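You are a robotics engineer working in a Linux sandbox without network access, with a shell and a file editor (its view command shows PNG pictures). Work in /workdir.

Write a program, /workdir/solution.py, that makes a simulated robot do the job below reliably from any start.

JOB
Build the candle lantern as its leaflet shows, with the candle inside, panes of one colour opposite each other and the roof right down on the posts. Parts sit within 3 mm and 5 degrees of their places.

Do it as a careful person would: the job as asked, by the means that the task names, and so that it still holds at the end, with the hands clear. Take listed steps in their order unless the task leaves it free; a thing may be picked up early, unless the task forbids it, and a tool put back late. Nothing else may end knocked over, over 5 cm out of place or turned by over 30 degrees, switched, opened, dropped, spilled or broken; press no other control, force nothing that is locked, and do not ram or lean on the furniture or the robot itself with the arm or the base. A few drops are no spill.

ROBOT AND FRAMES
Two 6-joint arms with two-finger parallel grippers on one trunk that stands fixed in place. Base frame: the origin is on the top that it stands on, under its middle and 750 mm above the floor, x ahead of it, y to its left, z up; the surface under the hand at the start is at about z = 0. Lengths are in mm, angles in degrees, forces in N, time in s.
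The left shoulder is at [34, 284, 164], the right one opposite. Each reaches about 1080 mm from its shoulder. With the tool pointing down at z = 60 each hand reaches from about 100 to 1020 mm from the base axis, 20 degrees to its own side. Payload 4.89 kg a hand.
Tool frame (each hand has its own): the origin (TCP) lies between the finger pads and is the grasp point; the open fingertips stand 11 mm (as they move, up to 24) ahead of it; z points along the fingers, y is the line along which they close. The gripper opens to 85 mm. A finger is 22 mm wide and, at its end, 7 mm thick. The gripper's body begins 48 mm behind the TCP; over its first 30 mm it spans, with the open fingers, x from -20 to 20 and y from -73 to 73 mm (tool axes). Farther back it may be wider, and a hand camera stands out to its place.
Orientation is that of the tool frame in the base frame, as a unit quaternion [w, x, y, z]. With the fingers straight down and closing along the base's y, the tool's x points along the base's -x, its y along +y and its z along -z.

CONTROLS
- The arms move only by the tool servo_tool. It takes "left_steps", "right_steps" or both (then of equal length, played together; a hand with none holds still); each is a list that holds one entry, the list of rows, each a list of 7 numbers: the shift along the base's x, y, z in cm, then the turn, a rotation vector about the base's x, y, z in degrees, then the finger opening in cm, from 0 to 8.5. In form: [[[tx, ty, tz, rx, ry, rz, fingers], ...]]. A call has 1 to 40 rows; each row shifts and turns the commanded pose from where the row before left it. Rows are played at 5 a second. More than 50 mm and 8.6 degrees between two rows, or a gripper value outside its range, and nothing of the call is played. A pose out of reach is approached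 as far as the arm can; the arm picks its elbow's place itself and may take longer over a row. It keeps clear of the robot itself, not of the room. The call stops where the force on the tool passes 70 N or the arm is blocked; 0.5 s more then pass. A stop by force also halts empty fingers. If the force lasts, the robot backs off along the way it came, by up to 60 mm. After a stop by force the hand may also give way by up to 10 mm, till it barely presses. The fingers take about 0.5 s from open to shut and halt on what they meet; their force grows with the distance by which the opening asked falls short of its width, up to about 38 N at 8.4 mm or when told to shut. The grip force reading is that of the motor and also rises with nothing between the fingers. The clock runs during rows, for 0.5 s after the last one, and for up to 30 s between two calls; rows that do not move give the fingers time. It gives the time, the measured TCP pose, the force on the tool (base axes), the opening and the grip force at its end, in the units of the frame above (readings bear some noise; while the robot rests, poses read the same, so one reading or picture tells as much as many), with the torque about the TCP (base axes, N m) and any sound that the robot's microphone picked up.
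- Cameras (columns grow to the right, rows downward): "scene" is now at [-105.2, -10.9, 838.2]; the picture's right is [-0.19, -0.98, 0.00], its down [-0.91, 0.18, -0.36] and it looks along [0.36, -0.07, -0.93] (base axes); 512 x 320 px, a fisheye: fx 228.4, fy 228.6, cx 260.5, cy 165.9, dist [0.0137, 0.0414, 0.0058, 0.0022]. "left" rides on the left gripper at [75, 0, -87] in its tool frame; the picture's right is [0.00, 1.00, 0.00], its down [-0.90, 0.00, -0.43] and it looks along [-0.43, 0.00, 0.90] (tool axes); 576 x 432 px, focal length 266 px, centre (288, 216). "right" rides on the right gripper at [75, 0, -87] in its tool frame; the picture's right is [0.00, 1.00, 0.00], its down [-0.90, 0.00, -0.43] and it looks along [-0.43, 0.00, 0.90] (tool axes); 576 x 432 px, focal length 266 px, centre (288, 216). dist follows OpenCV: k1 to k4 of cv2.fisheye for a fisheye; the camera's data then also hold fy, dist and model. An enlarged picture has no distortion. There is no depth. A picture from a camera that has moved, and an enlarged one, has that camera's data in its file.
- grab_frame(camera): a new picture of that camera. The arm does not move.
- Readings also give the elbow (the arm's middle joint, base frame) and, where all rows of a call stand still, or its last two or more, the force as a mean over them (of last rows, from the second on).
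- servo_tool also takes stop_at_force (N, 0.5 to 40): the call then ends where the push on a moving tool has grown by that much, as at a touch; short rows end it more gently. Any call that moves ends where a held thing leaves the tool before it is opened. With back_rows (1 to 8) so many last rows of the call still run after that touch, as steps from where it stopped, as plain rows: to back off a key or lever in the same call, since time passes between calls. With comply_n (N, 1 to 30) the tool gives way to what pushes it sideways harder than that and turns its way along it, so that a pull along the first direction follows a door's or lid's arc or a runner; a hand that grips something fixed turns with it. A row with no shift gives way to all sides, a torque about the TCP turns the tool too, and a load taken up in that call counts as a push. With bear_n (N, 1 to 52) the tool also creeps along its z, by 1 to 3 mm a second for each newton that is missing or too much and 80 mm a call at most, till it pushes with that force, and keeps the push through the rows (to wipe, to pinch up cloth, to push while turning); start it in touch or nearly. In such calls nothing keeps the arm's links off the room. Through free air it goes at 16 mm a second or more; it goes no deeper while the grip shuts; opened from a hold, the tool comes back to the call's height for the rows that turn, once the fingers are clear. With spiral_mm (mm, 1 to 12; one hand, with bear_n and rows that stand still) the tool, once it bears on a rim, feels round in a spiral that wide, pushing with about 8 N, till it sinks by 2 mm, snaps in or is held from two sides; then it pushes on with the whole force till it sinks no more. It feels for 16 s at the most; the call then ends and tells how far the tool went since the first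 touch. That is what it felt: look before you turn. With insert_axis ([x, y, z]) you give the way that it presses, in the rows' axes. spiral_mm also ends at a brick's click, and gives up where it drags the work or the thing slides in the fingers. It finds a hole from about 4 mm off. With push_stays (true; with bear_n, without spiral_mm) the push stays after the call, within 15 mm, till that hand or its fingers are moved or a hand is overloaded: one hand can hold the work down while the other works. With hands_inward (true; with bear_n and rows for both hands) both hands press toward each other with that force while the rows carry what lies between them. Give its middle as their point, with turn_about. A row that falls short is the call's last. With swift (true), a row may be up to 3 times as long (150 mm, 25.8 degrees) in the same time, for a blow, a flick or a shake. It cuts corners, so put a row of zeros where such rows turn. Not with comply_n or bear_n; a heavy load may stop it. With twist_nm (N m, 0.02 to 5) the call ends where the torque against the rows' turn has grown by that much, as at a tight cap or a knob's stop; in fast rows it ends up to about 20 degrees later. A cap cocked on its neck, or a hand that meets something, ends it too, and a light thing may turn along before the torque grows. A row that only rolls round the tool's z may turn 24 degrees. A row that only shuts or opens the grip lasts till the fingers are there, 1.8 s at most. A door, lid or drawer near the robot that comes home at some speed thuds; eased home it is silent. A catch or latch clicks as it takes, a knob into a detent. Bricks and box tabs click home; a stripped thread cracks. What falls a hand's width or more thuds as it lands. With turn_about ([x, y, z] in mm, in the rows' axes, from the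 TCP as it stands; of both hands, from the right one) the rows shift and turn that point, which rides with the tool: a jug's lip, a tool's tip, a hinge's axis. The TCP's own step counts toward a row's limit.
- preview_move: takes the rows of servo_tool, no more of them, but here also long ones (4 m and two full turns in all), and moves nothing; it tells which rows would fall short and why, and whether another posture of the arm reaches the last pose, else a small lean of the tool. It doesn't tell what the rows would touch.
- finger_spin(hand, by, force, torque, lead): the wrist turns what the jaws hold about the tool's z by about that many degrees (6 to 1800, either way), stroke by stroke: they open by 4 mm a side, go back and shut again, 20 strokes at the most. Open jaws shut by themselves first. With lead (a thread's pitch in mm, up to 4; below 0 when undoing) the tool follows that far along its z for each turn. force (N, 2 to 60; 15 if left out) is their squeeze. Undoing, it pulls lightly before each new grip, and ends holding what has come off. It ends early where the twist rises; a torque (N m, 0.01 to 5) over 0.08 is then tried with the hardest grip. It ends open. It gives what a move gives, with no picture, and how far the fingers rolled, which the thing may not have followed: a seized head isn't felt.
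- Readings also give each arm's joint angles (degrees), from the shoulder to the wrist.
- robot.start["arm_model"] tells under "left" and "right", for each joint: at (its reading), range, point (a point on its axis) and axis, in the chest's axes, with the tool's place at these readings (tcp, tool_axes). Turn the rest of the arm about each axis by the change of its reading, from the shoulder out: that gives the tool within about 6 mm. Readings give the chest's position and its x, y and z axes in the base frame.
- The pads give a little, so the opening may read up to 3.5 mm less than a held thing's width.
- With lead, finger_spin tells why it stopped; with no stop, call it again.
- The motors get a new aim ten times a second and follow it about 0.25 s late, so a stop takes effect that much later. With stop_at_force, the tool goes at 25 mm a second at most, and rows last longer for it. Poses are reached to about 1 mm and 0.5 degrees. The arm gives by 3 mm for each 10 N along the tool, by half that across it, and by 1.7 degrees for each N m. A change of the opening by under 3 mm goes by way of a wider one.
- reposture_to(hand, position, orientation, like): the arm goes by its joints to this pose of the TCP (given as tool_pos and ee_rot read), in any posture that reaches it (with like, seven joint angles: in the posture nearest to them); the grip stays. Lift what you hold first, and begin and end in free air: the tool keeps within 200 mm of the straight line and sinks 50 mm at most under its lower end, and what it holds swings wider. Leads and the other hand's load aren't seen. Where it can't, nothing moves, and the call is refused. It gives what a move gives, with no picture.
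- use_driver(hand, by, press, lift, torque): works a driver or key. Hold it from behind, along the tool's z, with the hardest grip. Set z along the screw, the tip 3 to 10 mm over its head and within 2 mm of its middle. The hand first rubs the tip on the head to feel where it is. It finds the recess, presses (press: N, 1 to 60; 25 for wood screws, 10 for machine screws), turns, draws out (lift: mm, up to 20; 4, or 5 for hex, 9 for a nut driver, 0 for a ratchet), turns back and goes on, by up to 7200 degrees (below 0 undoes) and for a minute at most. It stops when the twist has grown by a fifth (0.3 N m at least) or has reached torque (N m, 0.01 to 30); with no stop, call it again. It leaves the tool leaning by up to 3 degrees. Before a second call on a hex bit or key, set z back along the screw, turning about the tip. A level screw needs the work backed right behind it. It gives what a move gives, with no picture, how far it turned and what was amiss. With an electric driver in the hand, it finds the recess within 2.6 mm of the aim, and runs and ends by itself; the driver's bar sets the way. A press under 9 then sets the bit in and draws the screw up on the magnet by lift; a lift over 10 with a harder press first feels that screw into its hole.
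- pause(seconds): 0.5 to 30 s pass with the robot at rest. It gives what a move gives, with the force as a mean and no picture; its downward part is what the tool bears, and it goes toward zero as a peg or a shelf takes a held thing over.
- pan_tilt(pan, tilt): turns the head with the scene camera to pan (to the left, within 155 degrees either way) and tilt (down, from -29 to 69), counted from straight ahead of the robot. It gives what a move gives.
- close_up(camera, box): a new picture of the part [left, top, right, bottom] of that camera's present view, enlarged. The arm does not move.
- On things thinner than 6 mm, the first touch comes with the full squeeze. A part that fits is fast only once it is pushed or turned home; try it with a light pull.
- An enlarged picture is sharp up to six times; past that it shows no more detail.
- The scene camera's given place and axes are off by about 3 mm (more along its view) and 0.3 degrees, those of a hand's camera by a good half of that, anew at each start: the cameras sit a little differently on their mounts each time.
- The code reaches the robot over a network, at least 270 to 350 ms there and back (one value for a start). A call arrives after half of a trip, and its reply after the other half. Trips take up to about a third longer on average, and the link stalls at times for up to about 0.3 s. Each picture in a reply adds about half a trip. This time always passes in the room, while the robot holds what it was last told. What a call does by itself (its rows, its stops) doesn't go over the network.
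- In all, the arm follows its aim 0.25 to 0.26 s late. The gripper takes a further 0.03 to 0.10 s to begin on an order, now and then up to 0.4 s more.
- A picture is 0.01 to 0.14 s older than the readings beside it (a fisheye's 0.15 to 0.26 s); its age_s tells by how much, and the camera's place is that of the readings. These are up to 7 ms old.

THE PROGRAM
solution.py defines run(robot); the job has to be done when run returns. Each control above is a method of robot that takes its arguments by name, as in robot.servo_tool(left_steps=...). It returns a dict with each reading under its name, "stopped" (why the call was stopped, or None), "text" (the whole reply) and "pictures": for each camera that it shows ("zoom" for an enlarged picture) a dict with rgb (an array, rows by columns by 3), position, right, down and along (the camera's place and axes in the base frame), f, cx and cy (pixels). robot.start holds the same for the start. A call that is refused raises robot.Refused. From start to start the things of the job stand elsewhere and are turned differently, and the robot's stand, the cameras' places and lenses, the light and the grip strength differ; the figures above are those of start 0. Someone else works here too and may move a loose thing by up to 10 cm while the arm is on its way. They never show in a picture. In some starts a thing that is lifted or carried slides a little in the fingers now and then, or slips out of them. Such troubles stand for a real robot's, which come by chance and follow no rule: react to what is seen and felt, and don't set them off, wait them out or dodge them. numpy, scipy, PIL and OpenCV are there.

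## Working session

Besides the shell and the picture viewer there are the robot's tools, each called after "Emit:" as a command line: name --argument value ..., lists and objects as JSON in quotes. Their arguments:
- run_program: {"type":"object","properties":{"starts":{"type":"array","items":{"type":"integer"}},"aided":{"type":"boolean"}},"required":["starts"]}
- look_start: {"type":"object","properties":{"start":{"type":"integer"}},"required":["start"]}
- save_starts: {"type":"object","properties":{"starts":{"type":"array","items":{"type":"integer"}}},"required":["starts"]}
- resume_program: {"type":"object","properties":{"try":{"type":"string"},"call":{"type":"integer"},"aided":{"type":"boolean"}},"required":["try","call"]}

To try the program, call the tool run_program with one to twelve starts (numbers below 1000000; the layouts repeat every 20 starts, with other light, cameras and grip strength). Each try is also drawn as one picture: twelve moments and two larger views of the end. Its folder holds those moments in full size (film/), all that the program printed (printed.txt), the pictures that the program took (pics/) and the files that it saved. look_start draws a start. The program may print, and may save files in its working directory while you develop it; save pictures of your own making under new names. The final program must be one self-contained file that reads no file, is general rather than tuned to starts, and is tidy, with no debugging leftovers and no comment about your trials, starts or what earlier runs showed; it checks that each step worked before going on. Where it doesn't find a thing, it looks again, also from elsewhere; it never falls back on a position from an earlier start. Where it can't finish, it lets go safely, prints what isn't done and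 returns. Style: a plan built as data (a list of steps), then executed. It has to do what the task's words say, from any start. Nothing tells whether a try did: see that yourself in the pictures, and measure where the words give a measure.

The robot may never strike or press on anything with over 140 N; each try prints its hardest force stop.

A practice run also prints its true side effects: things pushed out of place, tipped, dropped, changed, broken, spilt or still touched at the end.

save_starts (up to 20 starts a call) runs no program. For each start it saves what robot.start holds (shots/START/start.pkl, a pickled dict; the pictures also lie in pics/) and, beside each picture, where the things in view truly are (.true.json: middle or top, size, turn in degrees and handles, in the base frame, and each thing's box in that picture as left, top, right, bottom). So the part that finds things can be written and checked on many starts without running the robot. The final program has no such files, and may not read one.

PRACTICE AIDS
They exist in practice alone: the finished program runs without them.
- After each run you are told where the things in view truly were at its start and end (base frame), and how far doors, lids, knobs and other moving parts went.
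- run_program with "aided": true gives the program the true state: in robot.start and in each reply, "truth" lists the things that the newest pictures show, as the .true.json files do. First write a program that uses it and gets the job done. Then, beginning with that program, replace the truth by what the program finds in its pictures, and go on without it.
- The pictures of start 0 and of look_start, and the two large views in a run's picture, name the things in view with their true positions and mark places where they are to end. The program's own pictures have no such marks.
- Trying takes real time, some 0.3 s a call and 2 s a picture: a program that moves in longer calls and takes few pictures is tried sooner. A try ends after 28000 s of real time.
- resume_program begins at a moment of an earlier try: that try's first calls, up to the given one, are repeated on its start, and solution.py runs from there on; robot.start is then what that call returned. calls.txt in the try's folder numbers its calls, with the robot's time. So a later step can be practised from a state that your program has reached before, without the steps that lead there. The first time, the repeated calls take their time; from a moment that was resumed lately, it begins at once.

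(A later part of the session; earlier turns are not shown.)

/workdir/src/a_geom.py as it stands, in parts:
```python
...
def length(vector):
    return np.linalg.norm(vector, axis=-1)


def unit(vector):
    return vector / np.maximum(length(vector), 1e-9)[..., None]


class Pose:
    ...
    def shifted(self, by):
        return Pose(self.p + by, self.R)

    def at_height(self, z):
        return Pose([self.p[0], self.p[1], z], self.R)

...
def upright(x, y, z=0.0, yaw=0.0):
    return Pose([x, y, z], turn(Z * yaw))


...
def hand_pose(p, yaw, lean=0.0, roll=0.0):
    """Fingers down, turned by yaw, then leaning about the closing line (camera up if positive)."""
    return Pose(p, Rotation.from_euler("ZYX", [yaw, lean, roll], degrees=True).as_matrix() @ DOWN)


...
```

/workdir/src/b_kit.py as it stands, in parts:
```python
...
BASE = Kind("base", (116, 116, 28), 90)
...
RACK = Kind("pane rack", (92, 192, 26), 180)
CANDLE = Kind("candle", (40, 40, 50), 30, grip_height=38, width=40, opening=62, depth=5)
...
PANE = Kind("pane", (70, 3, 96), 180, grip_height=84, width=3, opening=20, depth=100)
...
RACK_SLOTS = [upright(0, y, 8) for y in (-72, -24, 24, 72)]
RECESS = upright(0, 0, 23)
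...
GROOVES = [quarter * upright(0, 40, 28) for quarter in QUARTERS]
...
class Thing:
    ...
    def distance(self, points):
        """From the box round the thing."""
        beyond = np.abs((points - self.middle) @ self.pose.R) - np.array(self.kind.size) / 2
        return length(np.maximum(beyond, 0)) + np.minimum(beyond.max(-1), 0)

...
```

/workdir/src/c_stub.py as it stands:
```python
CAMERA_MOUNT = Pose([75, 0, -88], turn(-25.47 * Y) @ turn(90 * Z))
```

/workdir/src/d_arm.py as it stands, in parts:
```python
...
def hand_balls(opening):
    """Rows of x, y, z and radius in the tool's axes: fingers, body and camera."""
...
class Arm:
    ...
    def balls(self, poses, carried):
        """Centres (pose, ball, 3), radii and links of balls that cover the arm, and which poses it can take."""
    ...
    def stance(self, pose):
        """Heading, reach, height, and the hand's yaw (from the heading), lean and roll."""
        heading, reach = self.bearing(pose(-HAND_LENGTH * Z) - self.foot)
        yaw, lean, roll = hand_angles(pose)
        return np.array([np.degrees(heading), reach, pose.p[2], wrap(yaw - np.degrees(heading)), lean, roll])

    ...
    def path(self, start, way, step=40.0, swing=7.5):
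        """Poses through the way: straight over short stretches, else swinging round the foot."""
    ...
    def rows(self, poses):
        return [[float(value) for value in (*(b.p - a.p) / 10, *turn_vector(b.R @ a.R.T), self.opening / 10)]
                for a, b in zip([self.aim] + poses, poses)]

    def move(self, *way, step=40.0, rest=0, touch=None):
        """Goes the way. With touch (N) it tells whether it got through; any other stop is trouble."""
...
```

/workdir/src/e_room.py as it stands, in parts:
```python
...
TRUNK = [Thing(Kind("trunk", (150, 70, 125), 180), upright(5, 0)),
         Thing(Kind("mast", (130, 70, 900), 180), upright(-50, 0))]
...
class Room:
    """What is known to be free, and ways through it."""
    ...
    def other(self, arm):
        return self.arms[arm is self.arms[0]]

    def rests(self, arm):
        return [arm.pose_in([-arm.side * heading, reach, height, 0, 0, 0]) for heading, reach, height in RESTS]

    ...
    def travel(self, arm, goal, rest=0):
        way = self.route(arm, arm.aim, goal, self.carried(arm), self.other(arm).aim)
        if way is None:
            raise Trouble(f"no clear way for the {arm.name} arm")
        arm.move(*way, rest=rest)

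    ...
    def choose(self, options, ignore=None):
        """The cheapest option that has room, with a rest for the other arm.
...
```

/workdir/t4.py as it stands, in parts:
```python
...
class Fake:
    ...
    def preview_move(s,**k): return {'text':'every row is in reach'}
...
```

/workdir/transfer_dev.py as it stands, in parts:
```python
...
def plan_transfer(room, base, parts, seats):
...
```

Emit:
run_program --starts '[1,11]' --aided true

```text
start 1: the program ran to its end; ended at 510 s after 382 calls; force stops 0; side effects: none; picture: runs/011_start1/film.png
truly, at the start (base frame, mm): lantern base middle [224.0, -156.0, 14.0], turned 69.0 degrees; lantern post middle [409.0, 89.0, 69.0], turned -99.0 degrees; lantern post middle [418.0, 148.0, 69.0], turned -99.0 degrees; lantern post middle [359.0, 157.0, 69.0], turned -99.0 degrees; lantern post middle [349.0, 98.0, 69.0], turned -99.0 degrees; lantern pane middle [325.0, -327.0, 56.0], turned -67.0 degrees; lantern pane middle [280.0, -345.0, 56.0], turned -67.0 degrees; lantern candle middle [22.0, -205.0, 28.0], turned -174.0 degrees; lantern roof middle [244.0, 40.0, 32.0], turned -174.0 degrees; lantern leaflet middle [509.0, -206.0, 133.0], turned -81.0 degrees; post block middle [384.0, 123.0, 14.0], turned -99.0 degrees; pane block middle [258.0, -354.0, 13.0], turned -67.0 degrees
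truly, at the end (base frame, mm): lantern base middle [224.0, -156.0, 14.0], turned 69.0 degrees; lantern post middle [201.0, -104.0, 69.0], turned -111.0 degrees; lantern post middle [276.0, -133.0, 69.0], turned -111.0 degrees; lantern post middle [172.0, -179.0, 69.0], turned -111.0 degrees; lantern post middle [247.0, -208.0, 69.0], turned -111.0 degrees; lantern pane middle [191.0, -383.0, 56.0], turned -67.0 degrees; lantern pane middle [239.0, -119.0, 76.0], turned 160.0 degrees; lantern pane middle [262.0, -170.0, 76.0], turned 69.0 degrees; lantern pane middle [210.0, -194.0, 76.0], turned -21.0 degrees; lantern candle middle [223.0, -157.0, 51.0], turned -81.0 degrees; lantern roof middle [225.0, -156.0, 152.0], turned 159.0 degrees; pane block middle [258.0, -355.0, 13.0], turned -67.0 degrees; lantern leaflet middle [509.0, -206.0, 133.0], turned -81.0 degrees; post block middle [384.0, 123.0, 14.0], turned -98.0 degrees; rod block middle [290.0, 345.0, 20.0], turned -90.0 degrees; taper rack leaflet middle [538.0, 570.0, 133.0], turned -90.0 degrees
{'lantern base': 1, 'lantern post': 4, 'lantern pane': 4, 'lantern candle': 1, 'lantern roof': 1, 'lantern leaflet': 1, 'post block': 1, 'pane block': 1, 'wick rod': 1, 'rod block': 1}
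candle left [6. 0. 0.] [99.  0.  0.]
   seat True [-0.7 -0.3  0.1] [-0.71  2.17  4.85]
post left [-9.  0.  0.] [-21.   0.   0.]
   seat True [ 0.1 -0.4 -0.3] [0.96 1.02 4.23]
   SLIDE seated tool [-0.4 -2.  -0.8] world [-0.3 -2.1  0.8] tilt 0 dyaw 0 w 17.9 
post left [-9.  0.  0.] [-21.   0.   0.]
   SLIDE carried tool [-0.5  1.   3.1] world [ 0.8  0.7 -3.1] tilt 0 dyaw 0 w 18.0 
   SLIDE above tool [-1.   0.9  2.9] world [ 1.2  0.4 -2.9] tilt 0 dyaw 0 w 18.0 
   seat False [-0.2 -0.6 16.8] [ 0.1 -0.4  1.3]
   SLIDE seated tool [-0.   0.8  3.2] world [ 0.3  0.7 -3.2] tilt 0 dyaw 0 w 18.0 
post left [-9.  0.  0.] [-21.   0.   0.]
   seat False [ 0.4  0.1 17.2] [-1.   0.1  1.3]
post left [-9.  0.  0.] [-21.   0.   0.]
   seat False [ 0.2 -0.2 17. ] [ 0.1 -0.8 -0.7]
  TROUBLE no plan
pane right [-67.   0.   0.] [69.  0.  0.]
   SLIDE lifted tool [-1.2  0.1  4.5] world [ 0.6 -1.  -4.5] tilt 0 dyaw 0 w 2.8 
   SLIDE carried tool [-1.   0.4  3.6] world [ 0.   1.  -3.6] tilt 0 dyaw 0 w 2.8 
   SLIDE above tool [-0.9  0.9  4.6] world [-0.5  1.1 -4.6] tilt 0 dyaw 0 w 2.8 
   seat True [ 0.7 -0.1  0. ] [-0.37 -0.9   2.03]
   SLIDE seated tool [-1.3  0.4  4.6] world [ 0.   1.4 -4.6] tilt 0 dyaw 0 w 2.8 
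pane right [113.   8.   0.] [-21.   8.   0.]
   seat True [ 0.5 -0.  -0.2] [-1.13  0.04  2.71]
pane right [-67.   0.   0.] [-21.   0.   0.]
   seat True [ 0.3  0.3 -0.1] [-2.22  0.12  5.58]
roof right [6. 0. 0.] [-21.   0.   0.]
   seat True [ 0.4  0.1 -0.2] [-0.06  0.04  0.32]

start 11: the program ran to its end; ended at 529 s after 335 calls; force stops 0; side effects: none; picture: runs/011_start11/film.png
truly, at the start (base frame, mm): lantern base middle [219.0, -89.0, 14.0], turned -140.0 degrees; lantern post middle [355.0, 76.0, 69.0], turned -93.0 degrees; lantern post middle [358.0, 136.0, 69.0], turned -93.0 degrees; lantern post middle [298.0, 140.0, 69.0], turned -93.0 degrees; lantern post middle [295.0, 80.0, 69.0], turned -93.0 degrees; lantern pane middle [226.0, -261.0, 56.0], turned -89.0 degrees; lantern pane middle [274.0, -260.0, 56.0], turned -89.0 degrees; lantern pane middle [370.0, -258.0, 56.0], turned -89.0 degrees; lantern pane middle [322.0, -259.0, 56.0], turned -89.0 degrees; lantern candle middle [119.0, -227.0, 28.0], turned -38.0 degrees; lantern roof middle [170.0, 167.0, 32.0], turned -106.0 degrees; lantern leaflet middle [516.0, -86.0, 133.0], turned -88.0 degrees; pane block middle [298.0, -260.0, 13.0], turned -89.0 degrees; post block middle [327.0, 108.0, 14.0], turned -93.0 degrees
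truly, at the end (base frame, mm): lantern base middle [219.0, -89.0, 14.0], turned -140.0 degrees; lantern post middle [224.0, -33.0, 69.0], turned -140.0 degrees; lantern post middle [163.0, -84.0, 69.0], turned -140.0 degrees; lantern post middle [275.0, -94.0, 69.0], turned -50.0 degrees; lantern post middle [214.0, -146.0, 69.0], turned -140.0 degrees; lantern pane middle [193.0, -58.0, 76.0], turned 40.0 degrees; lantern pane middle [249.0, -63.0, 76.0], turned -50.0 degrees; lantern pane middle [245.0, -119.0, 76.0], turned -140.0 degrees; lantern pane middle [188.0, -115.0, 76.0], turned -50.0 degrees; lantern candle middle [218.0, -90.0, 51.0], turned -51.0 degrees; lantern roof middle [219.0, -88.0, 152.0], turned -50.0 degrees; pane block middle [298.0, -260.0, 13.0], turned -89.0 degrees; post block middle [327.0, 108.0, 14.0], turned -93.0 degrees; lantern leaflet middle [516.0, -86.0, 133.0], turned -88.0 degrees
{'lantern base': 1, 'lantern post': 4, 'lantern pane': 4, 'lantern candle': 1, 'lantern roof': 1, 'lantern leaflet': 1, 'pane block': 1, 'post block': 1, 'wick rod': 1}
candle left [-8.  0.  0.] [-20.   0.   0.]
   seat True [ 0.2 -0.2  0.1] [-0.65  1.46  5.04]
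post left [-3.  0.  0.] [-50.   0.   0.]
   seat True [ 0.1 -0.3 -0. ] [0.69 0.1  1.99]
post left [-3.  0.  0.] [-50.   0.   0.]
   seat False [-0.2 -0.  17. ] [0.  0.8 0.6]
post left [-3.  8. -0.] [40.  8.  0.]
   seat False [ 0.2 -0.6 16.8] [-0.2 -0.4 -0.2]
post left [-3.  0.  0.] [-50.   0.   0.]
   seat True [-0.4 -0.5  0.1] [-0.07  0.54  2.41]
pane left [-89.   0.   0.] [40.  0.  0.]
   seat True [-0.2  0.   0.2] [-0.46  0.77  5.34]
pane right [91. 16.  0.] [40. 16.  0.]
   seat True [-0.3 -0.3 -0.1] [-1.34 -2.52  3.5 ]
pane left [-89.   0.   0.] [-50.   0.   0.]
   seat True [-0.1  0.   0.2] [-0.76  1.14  5.49]
pane left [-89.   0.   0.] [-50.   0.   0.]
   seat True [ 0.5 -0.6  0.2] [-0.34  0.75  5.29]
roof right [-16.  16.   0.] [40. 16.  0.]
   seat True [ 0.5  0.4 -0.1] [-0.55 -0.78  3.22]
```

```bash
cd /workdir; grep -n "preview" runs/011_start1/calls.txt | sed -n 1,60p | cut -c1-260 | tail -32; ls -la runs/011_start1
```

```text
41:41 43.3 s preview_move
42:42 43.7 s preview_move
43:43 44.1 s preview_move
44:44 44.4 s preview_move
45:45 44.8 s preview_move
46:46 45.2 s preview_move
47:47 45.5 s preview_move
48:48 45.9 s preview_move
49:49 46.2 s preview_move
50:50 46.6 s preview_move
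51:51 47.0 s preview_move
52:52 47.4 s preview_move
55:55 52.8 s preview_move
58:58 57.4 s preview_move
59:59 57.7 s preview_move
60:60 58.0 s preview_move
61:61 58.4 s preview_move
62:62 58.7 s preview_move
65:65 64.5 s preview_move
68:68 89.0 s preview_move
69:69 89.4 s preview_move
70:70 89.8 s preview_move
71:71 90.1 s preview_move
72:72 90.5 s preview_move
73:73 90.8 s preview_move
74:74 91.2 s preview_move
75:75 91.6 s preview_move
76:76 91.9 s preview_move
77:77 92.3 s preview_move
78:78 92.7 s preview_move
79:79 93.1 s preview_move
80:80 93.4 s preview_move
total 31100
drwxr-xr-x  4 agent agent     4096 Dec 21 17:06 .
drwxr-xr-x 13 agent agent     4096 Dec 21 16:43 ..
-rw-r--r--  1 agent agent     8637 Jan  1  1970 calls.txt
drwxr-xr-x  2 agent agent     4096 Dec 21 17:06 film
-rw-r--r--  1 agent agent  1523640 Jan  1  1970 film.png
-rw-r--r--  1 agent agent 30246240 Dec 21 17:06 log.pkl
drwxr-xr-x  2 agent agent    12288 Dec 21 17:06 pics
-rw-r--r--  1 agent agent     1676 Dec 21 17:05 printed.txt
-rw-r--r--  1 agent agent    30927 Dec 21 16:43 solution.py
```

```bash
cd /workdir && ls -la runs/011_start11 | head -12; cat > exp1.py <<'EOF'

def run(robot):
    room=Room(robot); L,R=room.arms
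    room.sides[0]=-637
    orig=robot.preview_move
    def pm(**k):
        r=orig(**k); print('   ',[ (n,len(v[0])) for n,v in k.items()],r['text'][:420]); return r
    robot.preview_move=pm
    for h in (L,R): h.move(h.aim.at_height(360))
    for h in (L,R): room.travel(h,room.rests(h)[0])
    base=Thing(BASE,upright(224,-156,0,69)); rack=Thing(RACK,upright(258,-354,0,-67))
    candle=Thing(CANDLE,upright(22,-205))
    room.things=[base,rack,candle]+[Thing(PANE,s,rack) for s in RACK_SLOTS]
    oa=room.accepted
    def acc(arm,way,ow):
        print(arm.name,[np.round(arm.stance(w)).tolist() for w in (way[1],way[-1])],np.round(room.other(arm).stance(ow[0]))[:3]); return oa(arm,way,ow)
    room.accepted=acc
    print('candle',room.choose(plan_transfer(room,base,[candle],[RECESS]),ignore=candle) is not None)
    p=room.things[3]
    print('pane',room.choose(plan_transfer(room,base,[p],GROOVES),ignore=p) is not None)
EOF
cat src/a_geom.py src/b_kit.py src/c_stub.py src/d_arm.py src/e_room.py transfer_dev.py exp1.py > solution.py
```

```text
total 33384
drwxr-xr-x  4 agent agent     4096 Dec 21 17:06 .
drwxr-xr-x 13 agent agent     4096 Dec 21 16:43 ..
-rw-r--r--  1 agent agent     7423 Jan  1  1970 calls.txt
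drwxr-xr-x  2 agent agent     4096 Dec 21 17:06 film
-rw-r--r--  1 agent agent  1501375 Jan  1  1970 film.png
-rw-r--r--  1 agent agent 32612276 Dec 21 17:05 log.pkl
drwxr-xr-x  2 agent agent    12288 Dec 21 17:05 pics
-rw-r--r--  1 agent agent     1073 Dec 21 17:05 printed.txt
-rw-r--r--  1 agent agent    30927 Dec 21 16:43 solution.py
```

Emit:
run_program --starts '[1]' --aided true

```text
start 1: the program ran to its end; ended at 53 s after 73 calls; force stops 0; side effects: none; picture: runs/012_start1/film.png
truly, at the start (base frame, mm): lantern base middle [224.0, -156.0, 14.0], turned 69.0 degrees; lantern post middle [409.0, 89.0, 69.0], turned -99.0 degrees; lantern post middle [418.0, 148.0, 69.0], turned -99.0 degrees; lantern post middle [359.0, 157.0, 69.0], turned -99.0 degrees; lantern post middle [349.0, 98.0, 69.0], turned -99.0 degrees; lantern pane middle [325.0, -327.0, 56.0], turned -67.0 degrees; lantern pane middle [280.0, -345.0, 56.0], turned -67.0 degrees; lantern candle middle [22.0, -205.0, 28.0], turned -174.0 degrees; lantern roof middle [244.0, 40.0, 32.0], turned -174.0 degrees; lantern leaflet middle [509.0, -206.0, 133.0], turned -81.0 degrees; post block middle [384.0, 123.0, 14.0], turned -99.0 degrees; pane block middle [258.0, -354.0, 13.0], turned -67.0 degrees
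truly, at the end (base frame, mm): lantern base middle [224.0, -156.0, 14.0], turned 69.0 degrees; lantern post middle [409.0, 89.0, 69.0], turned -99.0 degrees; lantern post middle [418.0, 148.0, 69.0], turned -99.0 degrees; lantern post middle [359.0, 157.0, 69.0], turned -99.0 degrees; lantern post middle [349.0, 98.0, 69.0], turned -99.0 degrees; lantern pane middle [192.0, -382.0, 56.0], turned -67.0 degrees; lantern pane middle [236.0, -364.0, 56.0], turned -67.0 degrees; lantern pane middle [325.0, -327.0, 56.0], turned -67.0 degrees; lantern pane middle [280.0, -345.0, 56.0], turned -67.0 degrees; lantern candle middle [22.0, -205.0, 28.0], turned -174.0 degrees; lantern roof middle [244.0, 40.0, 32.0], turned -174.0 degrees; lantern leaflet middle [509.0, -206.0, 133.0], turned -81.0 degrees; rod block middle [290.0, 345.0, 20.0], turned -90.0 degrees; post block middle [384.0, 123.0, 14.0], turned -99.0 degrees; taper rack leaflet middle [538.0, 570.0, 133.0], turned -90.0 degrees; pane block middle [258.0, -354.0, 13.0], turned -67.0 degrees
m would meet the other arm; short by 12.0 mm and 1.0 degrees; another posture of the arm reaches the last pose)
left [[-72.0, 676.0, 89.0, 5.0, -32.0, 0.0], [-68.0, 478.0, 109.0, 47.0, -32.0, -0.0]] [ 20. 380. 620.]
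    [('right_steps', 14), ('left_steps', 14)] left hand would fall short: row 7, 8, 9 (row 7: the arm would meet the other arm; short by 16.0 mm and 1.0 degrees; another posture of the arm reaches the last pose)
left [[-72.0, 705.0, 89.0, 5.0, -24.0, -0.0], [-70.0, 646.0, 109.0, 139.0, -24.0, 0.0]] [ 20. 380. 620.]
    [('right_steps', 17), ('left_steps', 17)] left hand would fall short: row 8, 9, 10 (row 8: the arm would meet the other arm; short by 12.0 mm and 1.0 degrees; no clear posture reaches the last pose from here; it does with the tool turned by [-14.0, 5.0, 0.0] degrees about the base axes)
left [[-72.0, 676.0, 89.0, 5.0, -32.0, 0.0], [-52.0, 455.0, 109.0, -59.0, -32.0, -0.0]] [ 20. 380. 620.]
    [('right_steps', 14), ('left_steps', 14)] left hand would fall short: row 7, 8, 9 (row 7: the arm would meet the other arm; short by 16.0 mm and 1.0 degrees; another posture of the arm reaches the last pose)
left [[-72.0, 705.0, 89.0, 5.0, -24.0, -0.0], [-65.0, 689.0, 109.0, 134.0, -24.0, 0.0]] [ 20. 380. 620.]
    [('right_steps', 17), ('left_steps', 17)] left hand would fall short: row 8, 9, 10 (row 8: the arm would meet the other arm; short by 12.0 mm and 1.0 degrees; another posture of the arm reaches the last pose)
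left [[-72.0, 676.0, 89.0, 5.0, -32.0, 0.0], [-48.0, 514.0, 109.0, -63.0, -32.0, -0.0]] [ 20. 380. 620.]
    [('right_steps', 14), ('left_steps', 14)] left hand would fall short: row 7, 8, 9 (row 7: the arm would meet the other arm; short by 16.0 mm and 1.0 degrees; another posture of the arm reaches the last pose)
left [[-72.0, 676.0, 89.0, 5.0, -32.0, 0.0], [-72.0, 673.0, 109.0, 141.0, -32.0, 0.0]] [ 20. 380. 620.]
    [('right_steps', 16), ('left_steps', 16)] left hand would fall short: row 7, 8, 9 (row 7: the arm would meet the other arm; short by 16.0 mm and 1.0 degrees; no clear posture reaches the last pose from here; it does with the tool turned by [-7.0, 12.0, 6.0] degrees about the base axes)
left [[-72.0, 676.0, 89.0, 5.0, -32.0, 0.0], [-67.0, 714.0, 109.0, 136.0, -32.0, -0.0]] [ 20. 380. 620.]
    [('right_steps', 16), ('left_steps', 16)] left hand would fall short: row 7, 8, 9 (row 7: the arm would meet the other arm; short by 16.0 mm and 1.0 degrees; another posture of the arm reaches the last pose)
pane False
```

```bash
cd /workdir; cat runs/012_start1/printed.txt | cut -c1-480 | head -70
```

```text
left [[-81.0, 612.0, 35.0, 81.0, 0.0, 0.0], [-61.0, 584.0, 58.0, 40.0, 0.0, 0.0]] [ 40. 380. 620.]
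    [('right_steps', 14), ('left_steps', 14)] left hand would fall short: row 7, 8, 9 (row 7: the arm would meet the other arm; short by 26.0 mm and 0.0 degrees; another posture of the arm reaches the last pose)
left [[-81.0, 612.0, 35.0, 81.0, 0.0, 0.0], [-61.0, 584.0, 58.0, 70.0, 0.0, 0.0]] [ 40. 380. 620.]
    [('right_steps', 14), ('left_steps', 14)] left hand would fall short: row 7, 8, 9 (row 7: the arm would meet the other arm; short by 26.0 mm and 0.0 degrees; another posture of the arm reaches the last pose)
left [[-81.0, 612.0, 35.0, 81.0, 0.0, 0.0], [-61.0, 584.0, 58.0, 10.0, 0.0, 0.0]] [ 40. 380. 620.]
    [('right_steps', 14), ('left_steps', 14)] left hand would fall short: row 7, 8, 9, 10 (row 7: the arm would meet the other arm; short by 26.0 mm and 0.0 degrees; another posture of the arm reaches the last pose)
left [[-81.0, 612.0, 35.0, 21.0, 0.0, 0.0], [-61.0, 584.0, 58.0, 40.0, 0.0, 0.0]] [ 40. 380. 620.]
    [('right_steps', 14), ('left_steps', 14)] left hand would fall short: row 7, 8, 9, 10 (row 7: the arm would meet the other arm; short by 42.0 mm and 3.0 degrees; another posture of the arm reaches the last pose)
left [[-81.0, 612.0, 35.0, 21.0, 0.0, 0.0], [-61.0, 584.0, 58.0, 70.0, 0.0, 0.0]] [ 40. 380. 620.]
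    [('right_steps', 14), ('left_steps', 14)] left hand would fall short: row 7, 8, 9, 10 (row 7: the arm would meet the other arm; short by 42.0 mm and 3.0 degrees; another posture of the arm reaches the last pose)
left [[-81.0, 612.0, 35.0, 21.0, 0.0, 0.0], [-61.0, 584.0, 58.0, 10.0, 0.0, 0.0]] [ 40. 380. 620.]
    [('right_steps', 14), ('left_steps', 14)] left hand would fall short: row 7, 8, 9, 10 (row 7: the arm would meet the other arm; short by 42.0 mm and 3.0 degrees; another posture of the arm reaches the last pose)
left [[-81.0, 612.0, 35.0, -9.0, 0.0, 0.0], [-61.0, 584.0, 58.0, 40.0, 0.0, 0.0]] [ 40. 380. 620.]
    [('right_steps', 14), ('left_steps', 14)] left hand would fall short: row 8, 9 (row 8: the arm would meet the other arm; short by 141.0 mm and 0.0 degrees; another posture of the arm reaches the last pose)
left [[-81.0, 612.0, 35.0, 81.0, 0.0, 0.0], [-61.0, 584.0, 58.0, -20.0, 0.0, 0.0]] [ 40. 380. 620.]
    [('right_steps', 15), ('left_steps', 15)] left hand would fall short: row 7, 8, 9, 10 (row 7: the arm would meet the other arm; short by 26.0 mm and 0.0 degrees; another posture of the arm reaches the last pose)
left [[-81.0, 612.0, 35.0, -9.0, 0.0, 0.0], [-61.0, 584.0, 58.0, 70.0, 0.0, 0.0]] [ 40. 380. 620.]
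    [('right_steps', 15), ('left_steps', 15)] left hand would fall short: row 8, 9 (row 8: the arm would meet the other arm; short by 141.0 mm and 0.0 degrees; another posture of the arm reaches the last pose)
left [[-81.0, 612.0, 35.0, 81.0, 0.0, 0.0], [-61.0, 584.0, 58.0, 100.0, 0.0, 0.0]] [ 40. 380. 620.]
    [('right_steps', 14), ('left_steps', 14)] left hand would fall short: row 7, 8, 9 (row 7: the arm would meet the other arm; short by 26.0 mm and 0.0 degrees; another posture of the arm reaches the last pose)
left [[-81.0, 612.0, 35.0, -9.0, 0.0, 0.0], [-61.0, 584.0, 58.0, 10.0, 0.0, 0.0]] [ 40. 380. 620.]
    [('right_steps', 14), ('left_steps', 14)] left hand would fall short: row 8, 9 (row 8: the arm would meet the other arm; short by 141.0 mm and 0.0 degrees; another posture of the arm reaches the last pose)
left [[-81.0, 612.0, 35.0, 21.0, 0.0, 0.0], [-61.0, 584.0, 58.0, -20.0, 0.0, 0.0]] [ 40. 380. 620.]
    [('right_steps', 14), ('left_steps', 14)] left hand would fall short: row 7, 8, 9, 10 (row 7: the arm would meet the other arm; short by 42.0 mm and 3.0 degrees; another posture of the arm reaches the last pose)
left [[-81.0, 612.0, 35.0, 51.0, 0.0, 0.0], [-61.0, 584.0, 58.0, 40.0, 0.0, 0.0]] [ 55. 330. 660.]
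    [('right_steps', 15), ('left_steps', 15)] left hand would fall short: row 9, 10 (row 9: the arm would meet the other arm; short by 129.0 mm and 0.0 degrees; another posture of the arm reaches the last pose)
left [[-81.0, 612.0, 35.0, 51.0, 0.0, 0.0], [-61.0, 584.0, 58.0, 70.0, 0.0, 0.0]] [ 55. 330. 660.]
    [('right_steps', 15), ('left_steps', 15)] left hand would fall short: row 9, 10 (row 9: the arm would meet the other arm; short by 129.0 mm and 0.0 degrees; another posture of the arm reaches the last pose)
left [[-81.0, 612.0, 35.0, 21.0, 0.0, 0.0], [-61.0, 584.0, 58.0, 100.0, 0.0, 0.0]] [ 40. 380. 620.]
    [('right_steps', 15), ('left_steps', 15)] left hand would fall short: row 7, 8, 9, 10 (row 7: the arm would meet the other arm; short by 42.0 mm and 3.0 degrees; another posture of the arm reaches the last pose)
left [[-81.0, 612.0, 35.0, 51.0, 0.0, 0.0], [-61.0, 584.0, 58.0, 10.0, 0.0, 0.0]] [ 55. 330. 660.]
    [('right_steps', 15), ('left_steps', 15)] left hand would fall short: row 9, 10 (row 9: the arm would meet the other arm; short by 129.0 mm and 0.0 degrees; another posture of the arm reaches the last pose)
left [[-81.0, 612.0, 35.0, -9.0, 0.0, 0.0], [-61.0, 584.0, 58.0, -20.0, 0.0, 0.0]] [ 40. 380. 620.]
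    [('right_steps', 14), ('left_steps', 14)] left hand would fall short: row 8, 9 (row 8: the arm would meet the other arm; short by 141.0 mm and 0.0 degrees; another posture of the arm reaches the last pose)
left [[-81.0, 612.0, 35.0, -39.0, 0.0, 0.0], [-61.0, 584.0, 58.0, 40.0, 0.0, 0.0]] [ 40. 380. 620.]
    [('right_steps', 15), ('left_steps', 15)] left hand would fall short: row 8, 9 (row 8: the arm would meet the other arm; short by 140.0 mm and 0.0 degrees; another posture of the arm reaches the last pose)
left [[-81.0, 612.0, 35.0, 81.0, 0.0, 0.0], [-61.0, 584.0, 58.0, -50.0, 0.0, 0.0]] [ 40. 380. 620.]
    [('right_steps', 15), ('left_steps', 15)] left hand would fall short: row 7, 8, 9, 10 (row 7: the arm would meet the other arm; short by 26.0 mm and 0.0 degrees; another posture of the arm reaches the last pose)
left [[-81.0, 612.0, 35.0, -9.0, 0.0, 0.0], [-61.0, 584.0, 58.0, 100.0, 0.0, 0.0]] [ 40. 380. 620.]
    [('right_steps', 16), ('left_steps', 16)] left hand would fall short: row 8, 9, 10, 11, 12, 13, 14, 15, 16 (row 8: the arm would meet the other arm; short by 141.0 mm and 0.0 degrees; another posture of the arm reaches the last pose)
left [[-81.0, 612.0, 35.0, -39.0, 0.0, 0.0], [-61.0, 584.0, 58.0, 70.0, 0.0, 0.0]] [ 40. 380. 620.]
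    [('right_steps', 16), ('left_steps', 16)] left hand would fall short: row 8, 9 (row 8: the arm would meet the other arm; short by 140.0 mm and 0.0 degrees; another posture of the arm reaches the last pose)
left [[-81.0, 612.0, 35.0, 81.0, 0.0, 0.0], [-61.0, 584.0, 58.0, 130.0, 0.0, 0.0]] [ 40. 380. 620.]
    [('right_steps', 14), ('left_steps', 14)] left hand would fall short: row 7, 8, 9 (row 7: the arm would meet the other arm; short by 26.0 mm and 0.0 degrees; another posture of the arm reaches the last pose)
left [[-81.0, 612.0, 35.0, -39.0, 0.0, 0.0], [-61.0, 584.0, 58.0, 10.0, 0.0, 0.0]] [ 40. 380. 620.]
    [('right_steps', 14), ('left_steps', 14)] left hand would fall short: row 8, 9 (row 8: the arm would meet the other arm; short by 140.0 mm and 0.0 degrees; another posture of the arm reaches the last pose)
left [[-81.0, 612.0, 35.0, 21.0, 0.0, 0.0], [-61.0, 584.0, 58.0, -50.0, 0.0, 0.0]] [ 40. 380. 620.]
    [('right_steps', 14), ('left_steps', 14)] left hand would fall short: row 7, 8, 9, 10 (row 7: the arm would meet the other arm; short by 42.0 mm and 3.0 degrees; another posture of the arm reaches the last pose)
left [[-81.0, 612.0, 35.0, 51.0, 0.0, 0.0], [-61.0, 584.0, 58.0, -20.0, 0.0, 0.0]] [ 55. 330. 660.]
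    [('right_steps', 15), ('left_steps', 15)] left hand would fall short: row 9, 10 (row 9: the arm would meet the other arm; short by 129.0 mm and 0.0 degrees; another posture of the arm reaches the last pose)
left [[-81.0, 612.0, 35.0, 51.0, 0.0, 0.0], [-61.0, 584.0, 58.0, 100.0, 0.0, 0.0]] [ 55. 330. 660.]
    [('right_steps', 15), ('left_steps', 15)] left hand would fall short: row 9, 10 (row 9: the arm would meet the other arm; short by 129.0 mm and 0.0 degrees; another posture of the arm reaches the last pose)
left [[-81.0, 612.0, 35.0, 21.0, 0.0, 0.0], [-61.0, 584.0, 58.0, 130.0, 0.0, 0.0]] [ 40. 380. 620.]
    [('right_steps', 16), ('left_steps', 16)] left hand would fall short: row 7, 8, 9, 10, 11 (row 7: the arm would meet the other arm; short by 42.0 mm and 3.0 degrees; another posture of the arm reaches the last pose)
left [[-81.0, 612.0, 35.0, -9.0, 0.0, 0.0], [-61.0, 584.0, 58.0, -50.0, 0.0, 0.0]] [ 40. 380. 620.]
    [('right_steps', 14), ('left_steps', 14)] left hand would fall short: row 8, 9 (row 8: the arm would meet the other arm; short by 141.0 mm and 0.0 degrees; another posture of the arm reaches the last pose)
left [[-81.0, 612.0, 35.0, -39.0, 0.0, 0.0], [-61.0, 584.0, 58.0, -20.0, 0.0, 0.0]] [ 40. 380. 620.]
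    [('right_steps', 14), ('left_steps', 14)] left hand would fall short: row 8, 9 (row 8: the arm would meet the other arm; short by 140.0 mm and 0.0 degrees; another posture of the arm reaches the last pose)
left [[-81.0, 612.0, 35.0, -39.0, 0.0, 0.0], [-61.0, 584.0, 58.0, 100.0, 0.0, 0.0]] [ 40. 380. 620.]
    [('right_steps', 16), ('left_steps', 16)] left hand would fall short: row 8, 9 (row 8: the arm would meet the other arm; short by 140.0 mm and 0.0 degrees; another posture of the arm reaches the last pose)
left [[-81.0, 612.0, 35.0, -9.0, 0.0, 0.0], [-61.0, 584.0, 58.0, 130.0, 0.0, 0.0]] [ 40. 380. 620.]
    [('right_steps', 16), ('left_steps', 16)] left hand would fall short: row 8, 9, 10, 11, 12, 13, 14, 15, 16 (row 8: the arm would meet the other arm; short by 141.0 mm and 0.0 degrees; another posture of the arm reaches the last pose)
left [[-81.0, 612.0, 35.0, 81.0, 0.0, 0.0], [-61.0, 584.0, 58.0, 160.0, 0.0, 0.0]] [ 40. 380. 620.]
    [('right_steps', 15), ('left_steps', 15)] left hand would fall short: row 7, 8, 9, 10 (row 7: the arm would meet the other arm; short by 26.0 mm and 0.0 degrees; another posture of the arm reaches the last pose)
left [[-78.0, 610.0, 35.0, 78.0, 8.0, 0.0], [-58.0, 589.0, 58.0, 67.0, 8.0, -0.0]] [ 40. 380. 620.]
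    [('right_steps', 14), ('left_steps', 14)] left hand would fall short: row 7, 8, 9 (row 7: the arm would meet the other arm; short by 22.0 mm and 0.0 degrees; another posture of the arm reaches the last pose)
left [[-81.0, 612.0, 35.0, -159.0, 0.0, 0.0], [-61.0, 584.0, 58.0, 40.0, 0.0, 0.0]] [ 40. 380. 620.]
    [('right_steps', 20), ('left_steps', 20)] left hand would fall short: row 9, 10, 11, 12, 13 (row 9: the arm would meet the other arm; short by 45.0 mm and 13.0 degrees; another posture of the arm reaches the last pose)
left [[-81.0, 612.0, 35.0, 51.0, 0.0, 0.0], [-61.0, 584.0, 58.0, -50.0, 0.0, 0.0]] [ 55. 330. 660.]
    [('right_steps', 16), ('left_steps', 16)] left hand would fall short: row 9, 10 (row 9: the arm would meet the other arm; short by 129.0 mm and 0.0 degrees; another posture of the arm reaches the last pose)
```

```bash
cd /workdir && cat > exp2.py <<'EOF'

import re, pickle
def pairs(room,arm,pose,w,rest):
    c,r,l,ok=arm.balls([pose],hand_balls(w)); c=c[0]; o=room.other(arm)
    c2,r2,l2,_=o.balls([rest],hand_balls(85)); c2=c2[0]
    out={}
    def add(tag,G,la,lb,ia,ib):
        i,j=np.unravel_index(G.argmin(),G.shape); out[tag]=(float(G[i,j]),int(la[i]),int(lb[j]),int(ia[i]),int(ib[j]))
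    I=np.arange(len(r))
    add('other',length(c[:,None]-c2)-r[:,None]-r2,l,l2,I,I)
    for tag,a,b in(('self',l<=2,l>=6),('fore',l==4,l==8)):
        add(tag,length(c[a][:,None]-c[b])-r[a][:,None]-r[b],l[a],l[b],I[a],I[b])
    add('trunk',np.array([t.distance(c)-r for t in TRUNK]).T,l,np.arange(2),I,np.arange(2))
    return out,bool(ok[0])
def run(robot):
    room=Room(robot); L,R=room.arms; rng=np.random.default_rng(1)
    for h in (L,R): h.move(h.aim.at_height(360))
    for h in (L,R): room.travel(h,room.rests(h)[0])
    room.sides=[-2000,2000]; room.front=2000
    data=[]; count={}
    while len(data)<220:
        arm=room.arms[rng.integers(2)]; o=room.other(arm); rest=room.rests(o)[rng.integers(7)]
        w=rng.choice([20,36,62,85]); 
        pose=hand_pose([rng.uniform(0,400),rng.uniform(-450,450),rng.uniform(40,280)],rng.uniform(-110,110),rng.uniform(-32,32))
        P,ok=pairs(room,arm,pose,w,rest); tag=min(P,key=lambda k:P[k][0]); g=P[tag][0]
        key=(tag,P[tag][1],P[tag][2])
        if not ok or not -25<g<-5 or count.get(key,0)>=14: continue
        d=unit(rng.normal(size=3)+[1,0,0.7]); line=[pose.shifted(d*s) for s in np.arange(110,-1,-5.)]
        Q=[pairs(room,arm,p,w,rest) for p in line]
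        if not all(q[1] for q in Q) or min(v[0] for v in Q[0][0].values())<55 or line[0].p[2]<40: continue
        arm.opening=w; o.opening=85
        top=line[0].at_height(max(line[0].p[2],300))
        before=o.path(o.aim,[rest],200,40); way=arm.path(arm.aim,[top,line[0]],150,40)
        n0=len(before)+len(way)-1
        if n0+len(line)>40: continue
        allp=[arm.aim]*len(before)+way+line[1:]
        t=robot.preview_move(**{o.name+'_steps':[o.rows(before+before[-1:]*(len(allp)-len(before)))],arm.name+'_steps':[arm.rows(allp)]})['text']
        m=re.search(r'\(row (\d+): ([^;]*);',t)
        k=int(m.group(1))-1-n0 if m else None
        count[key]=count.get(key,0)+1
        data.append(dict(arm=arm.name,w=w,rest=(rest.p,rest.R),line=[(p.p,p.R) for p in line],k=k,text=t))
        if k is None: print(key,'never',round(g))
        elif k<=0: print(key,'early',m.group(2))
        else: print(key,m.group(2),'w',w,{a:(round(b[0]),*b[1:]) for a,b in Q[k][0].items() if b[0]<60})
    pickle.dump(data,open('self.pkl','wb'))
EOF
cat src/a_geom.py src/b_kit.py src/c_stub.py src/d_arm.py src/e_room.py transfer_dev.py exp2.py > solution.py
```

```text
(no output)
```

Emit:
run_program --starts '[2]' --aided true

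```text
start 2: the program ran to its end; ended at 1257 s after 224 calls; force stops 0; side effects: none; picture: runs/013_start2/film.png
truly, at the start (base frame, mm): lantern base middle [387.0, -57.0, 14.0], turned 111.0 degrees; lantern post middle [402.0, 104.0, 69.0], turned -80.0 degrees; lantern post middle [392.0, 163.0, 69.0], turned -80.0 degrees; lantern post middle [333.0, 153.0, 69.0], turned -80.0 degrees; lantern post middle [343.0, 94.0, 69.0], turned -80.0 degrees; lantern pane middle [310.0, -305.0, 56.0], turned -116.0 degrees; lantern pane middle [354.0, -326.0, 56.0], turned -116.0 degrees; lantern pane middle [440.0, -367.0, 56.0], turned -116.0 degrees; lantern pane middle [397.0, -346.0, 56.0], turned -116.0 degrees; lantern candle middle [200.0, -170.0, 28.0], turned 65.0 degrees; lantern roof middle [174.0, 33.0, 32.0], turned 38.0 degrees; lantern leaflet middle [610.0, -52.0, 133.0], turned -88.0 degrees; post block middle [367.0, 129.0, 14.0], turned -80.0 degrees; wick rod middle [419.0, 316.0, 71.0], turned 90.0 degrees; pane block middle [375.0, -336.0, 13.0], turned -116.0 degrees; rod block middle [390.0, 345.0, 20.0], turned -90.0 degrees
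truly, at the end (base frame, mm): lantern base middle [387.0, -57.0, 14.0], turned 111.0 degrees; lantern post middle [402.0, 104.0, 69.0], turned -80.0 degrees; lantern post middle [392.0, 163.0, 69.0], turned -80.0 degrees; lantern post middle [333.0, 153.0, 69.0], turned -80.0 degrees; lantern post middle [343.0, 94.0, 69.0], turned -80.0 degrees; lantern pane middle [310.0, -305.0, 56.0], turned -116.0 degrees; lantern pane middle [354.0, -326.0, 56.0], turned -116.0 degrees; lantern pane middle [440.0, -367.0, 56.0], turned -116.0 degrees; lantern pane middle [397.0, -346.0, 56.0], turned -116.0 degrees; lantern candle middle [200.0, -170.0, 28.0], turned 65.0 degrees; lantern roof middle [174.0, 33.0, 32.0], turned 38.0 degrees; wick rod middle [419.0, 316.0, 71.0], turned 90.0 degrees; rod block middle [390.0, 345.0, 20.0], turned -90.0 degrees; pane block middle [375.0, -336.0, 13.0], turned -116.0 degrees; lantern leaflet middle [610.0, -52.0, 133.0], turned -88.0 degrees; post block middle [367.0, 129.0, 14.0], turned -80.0 degrees
{'other': (19, 6, 2, 34, 9)}
('other', 8, 0) the arm would meet the other arm w 85 {'other': (6, 8, 0, 61, 2), 'trunk': (48, 3, 1, 14, 1)}
('self', 2, 8) the arm would meet the robot's body w 62 {'self': (20, 1, 8, 5, 41)}
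('other', 7, 1) the arm would meet the other arm w 85 {'other': (24, 7, 1, 40, 5), 'trunk': (59, 6, 1, 32, 1)}
('self', 0, 8) the arm would meet the robot's body w 85 {'self': (17, 1, 8, 3, 47)}
('other', 6, 8) never -5
('trunk', 7, 0) never -10
('self', 0, 8) the arm would meet the robot's body w 20 {'self': (44, 0, 8, 2, 41)}
('other', 6, 8) the arm would meet the other arm w 36 {'other': (-11, 6, 8, 35, 58)}
('self', 0, 8) the arm would meet the robot's body w 36 {'self': (36, 0, 8, 2, 52)}
('self', 0, 8) the arm would meet the robot's body w 62 {'self': (23, 0, 8, 2, 42)}
('other', 7, 8) never -11
('other', 5, 2) the arm would meet the other arm w 62 {'other': (-6, 6, 2, 33, 10), 'trunk': (23, 3, 1, 14, 1)}
('self', 0, 8) the arm would meet the robot's body w 62 {'self': (27, 0, 8, 2, 47)}
('self', 0, 8) the arm would meet the robot's body w 36 {'self': (36, 0, 8, 2, 57)}
('other', 6, 8) never -11
('other', 7, 1) the arm would meet the other arm w 20 {'other': (18, 7, 1, 40, 5), 'trunk': (55, 3, 1, 14, 1)}
('self', 2, 8) the arm would meet the robot's body w 62 {'self': (17, 1, 8, 5, 51)}
('self', 1, 7) the arm would meet the robot's body w 62 {'self': (32, 1, 8, 5, 57)}
('other', 7, 8) the arm would meet the other arm w 85 {'other': (-1, 7, 8, 37, 58)}
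('other', 6, 8) the arm would meet the other arm w 62 {'other': (-7, 6, 8, 35, 47)}
('self', 2, 8) the arm would meet the robot's body w 62 {'self': (24, 2, 8, 6, 42)}
('self', 2, 8) the arm would meet the robot's body w 20 {'self': (22, 1, 8, 5, 41)}
('self', 2, 8) the arm would meet the robot's body w 62 {'self': (16, 1, 8, 5, 41)}
('other', 7, 1) the arm would meet the other arm w 20 {'other': (23, 7, 1, 40, 5), 'trunk': (25, 6, 1, 32, 1)}
('other', 7, 8) never -6
('other', 6, 8) the arm would meet the other arm w 36 {'other': (-5, 6, 8, 35, 48)}
('self', 2, 8) the arm would meet the robot's body w 36 {'self': (6, 1, 8, 4, 41)}
('other', 7, 1) the arm would meet the other arm w 36 {'other': (14, 8, 1, 49, 5), 'trunk': (52, 3, 1, 14, 1)}
('trunk', 7, 0) never -7
('other', 7, 8) the arm would meet the other arm w 85 {'other': (-6, 7, 8, 36, 61), 'trunk': (34, 3, 1, 14, 1)}
('self', 2, 8) the arm would meet the robot's body w 20 {'self': (24, 1, 8, 5, 41), 'trunk': (25, 3, 1, 17, 1)}
```

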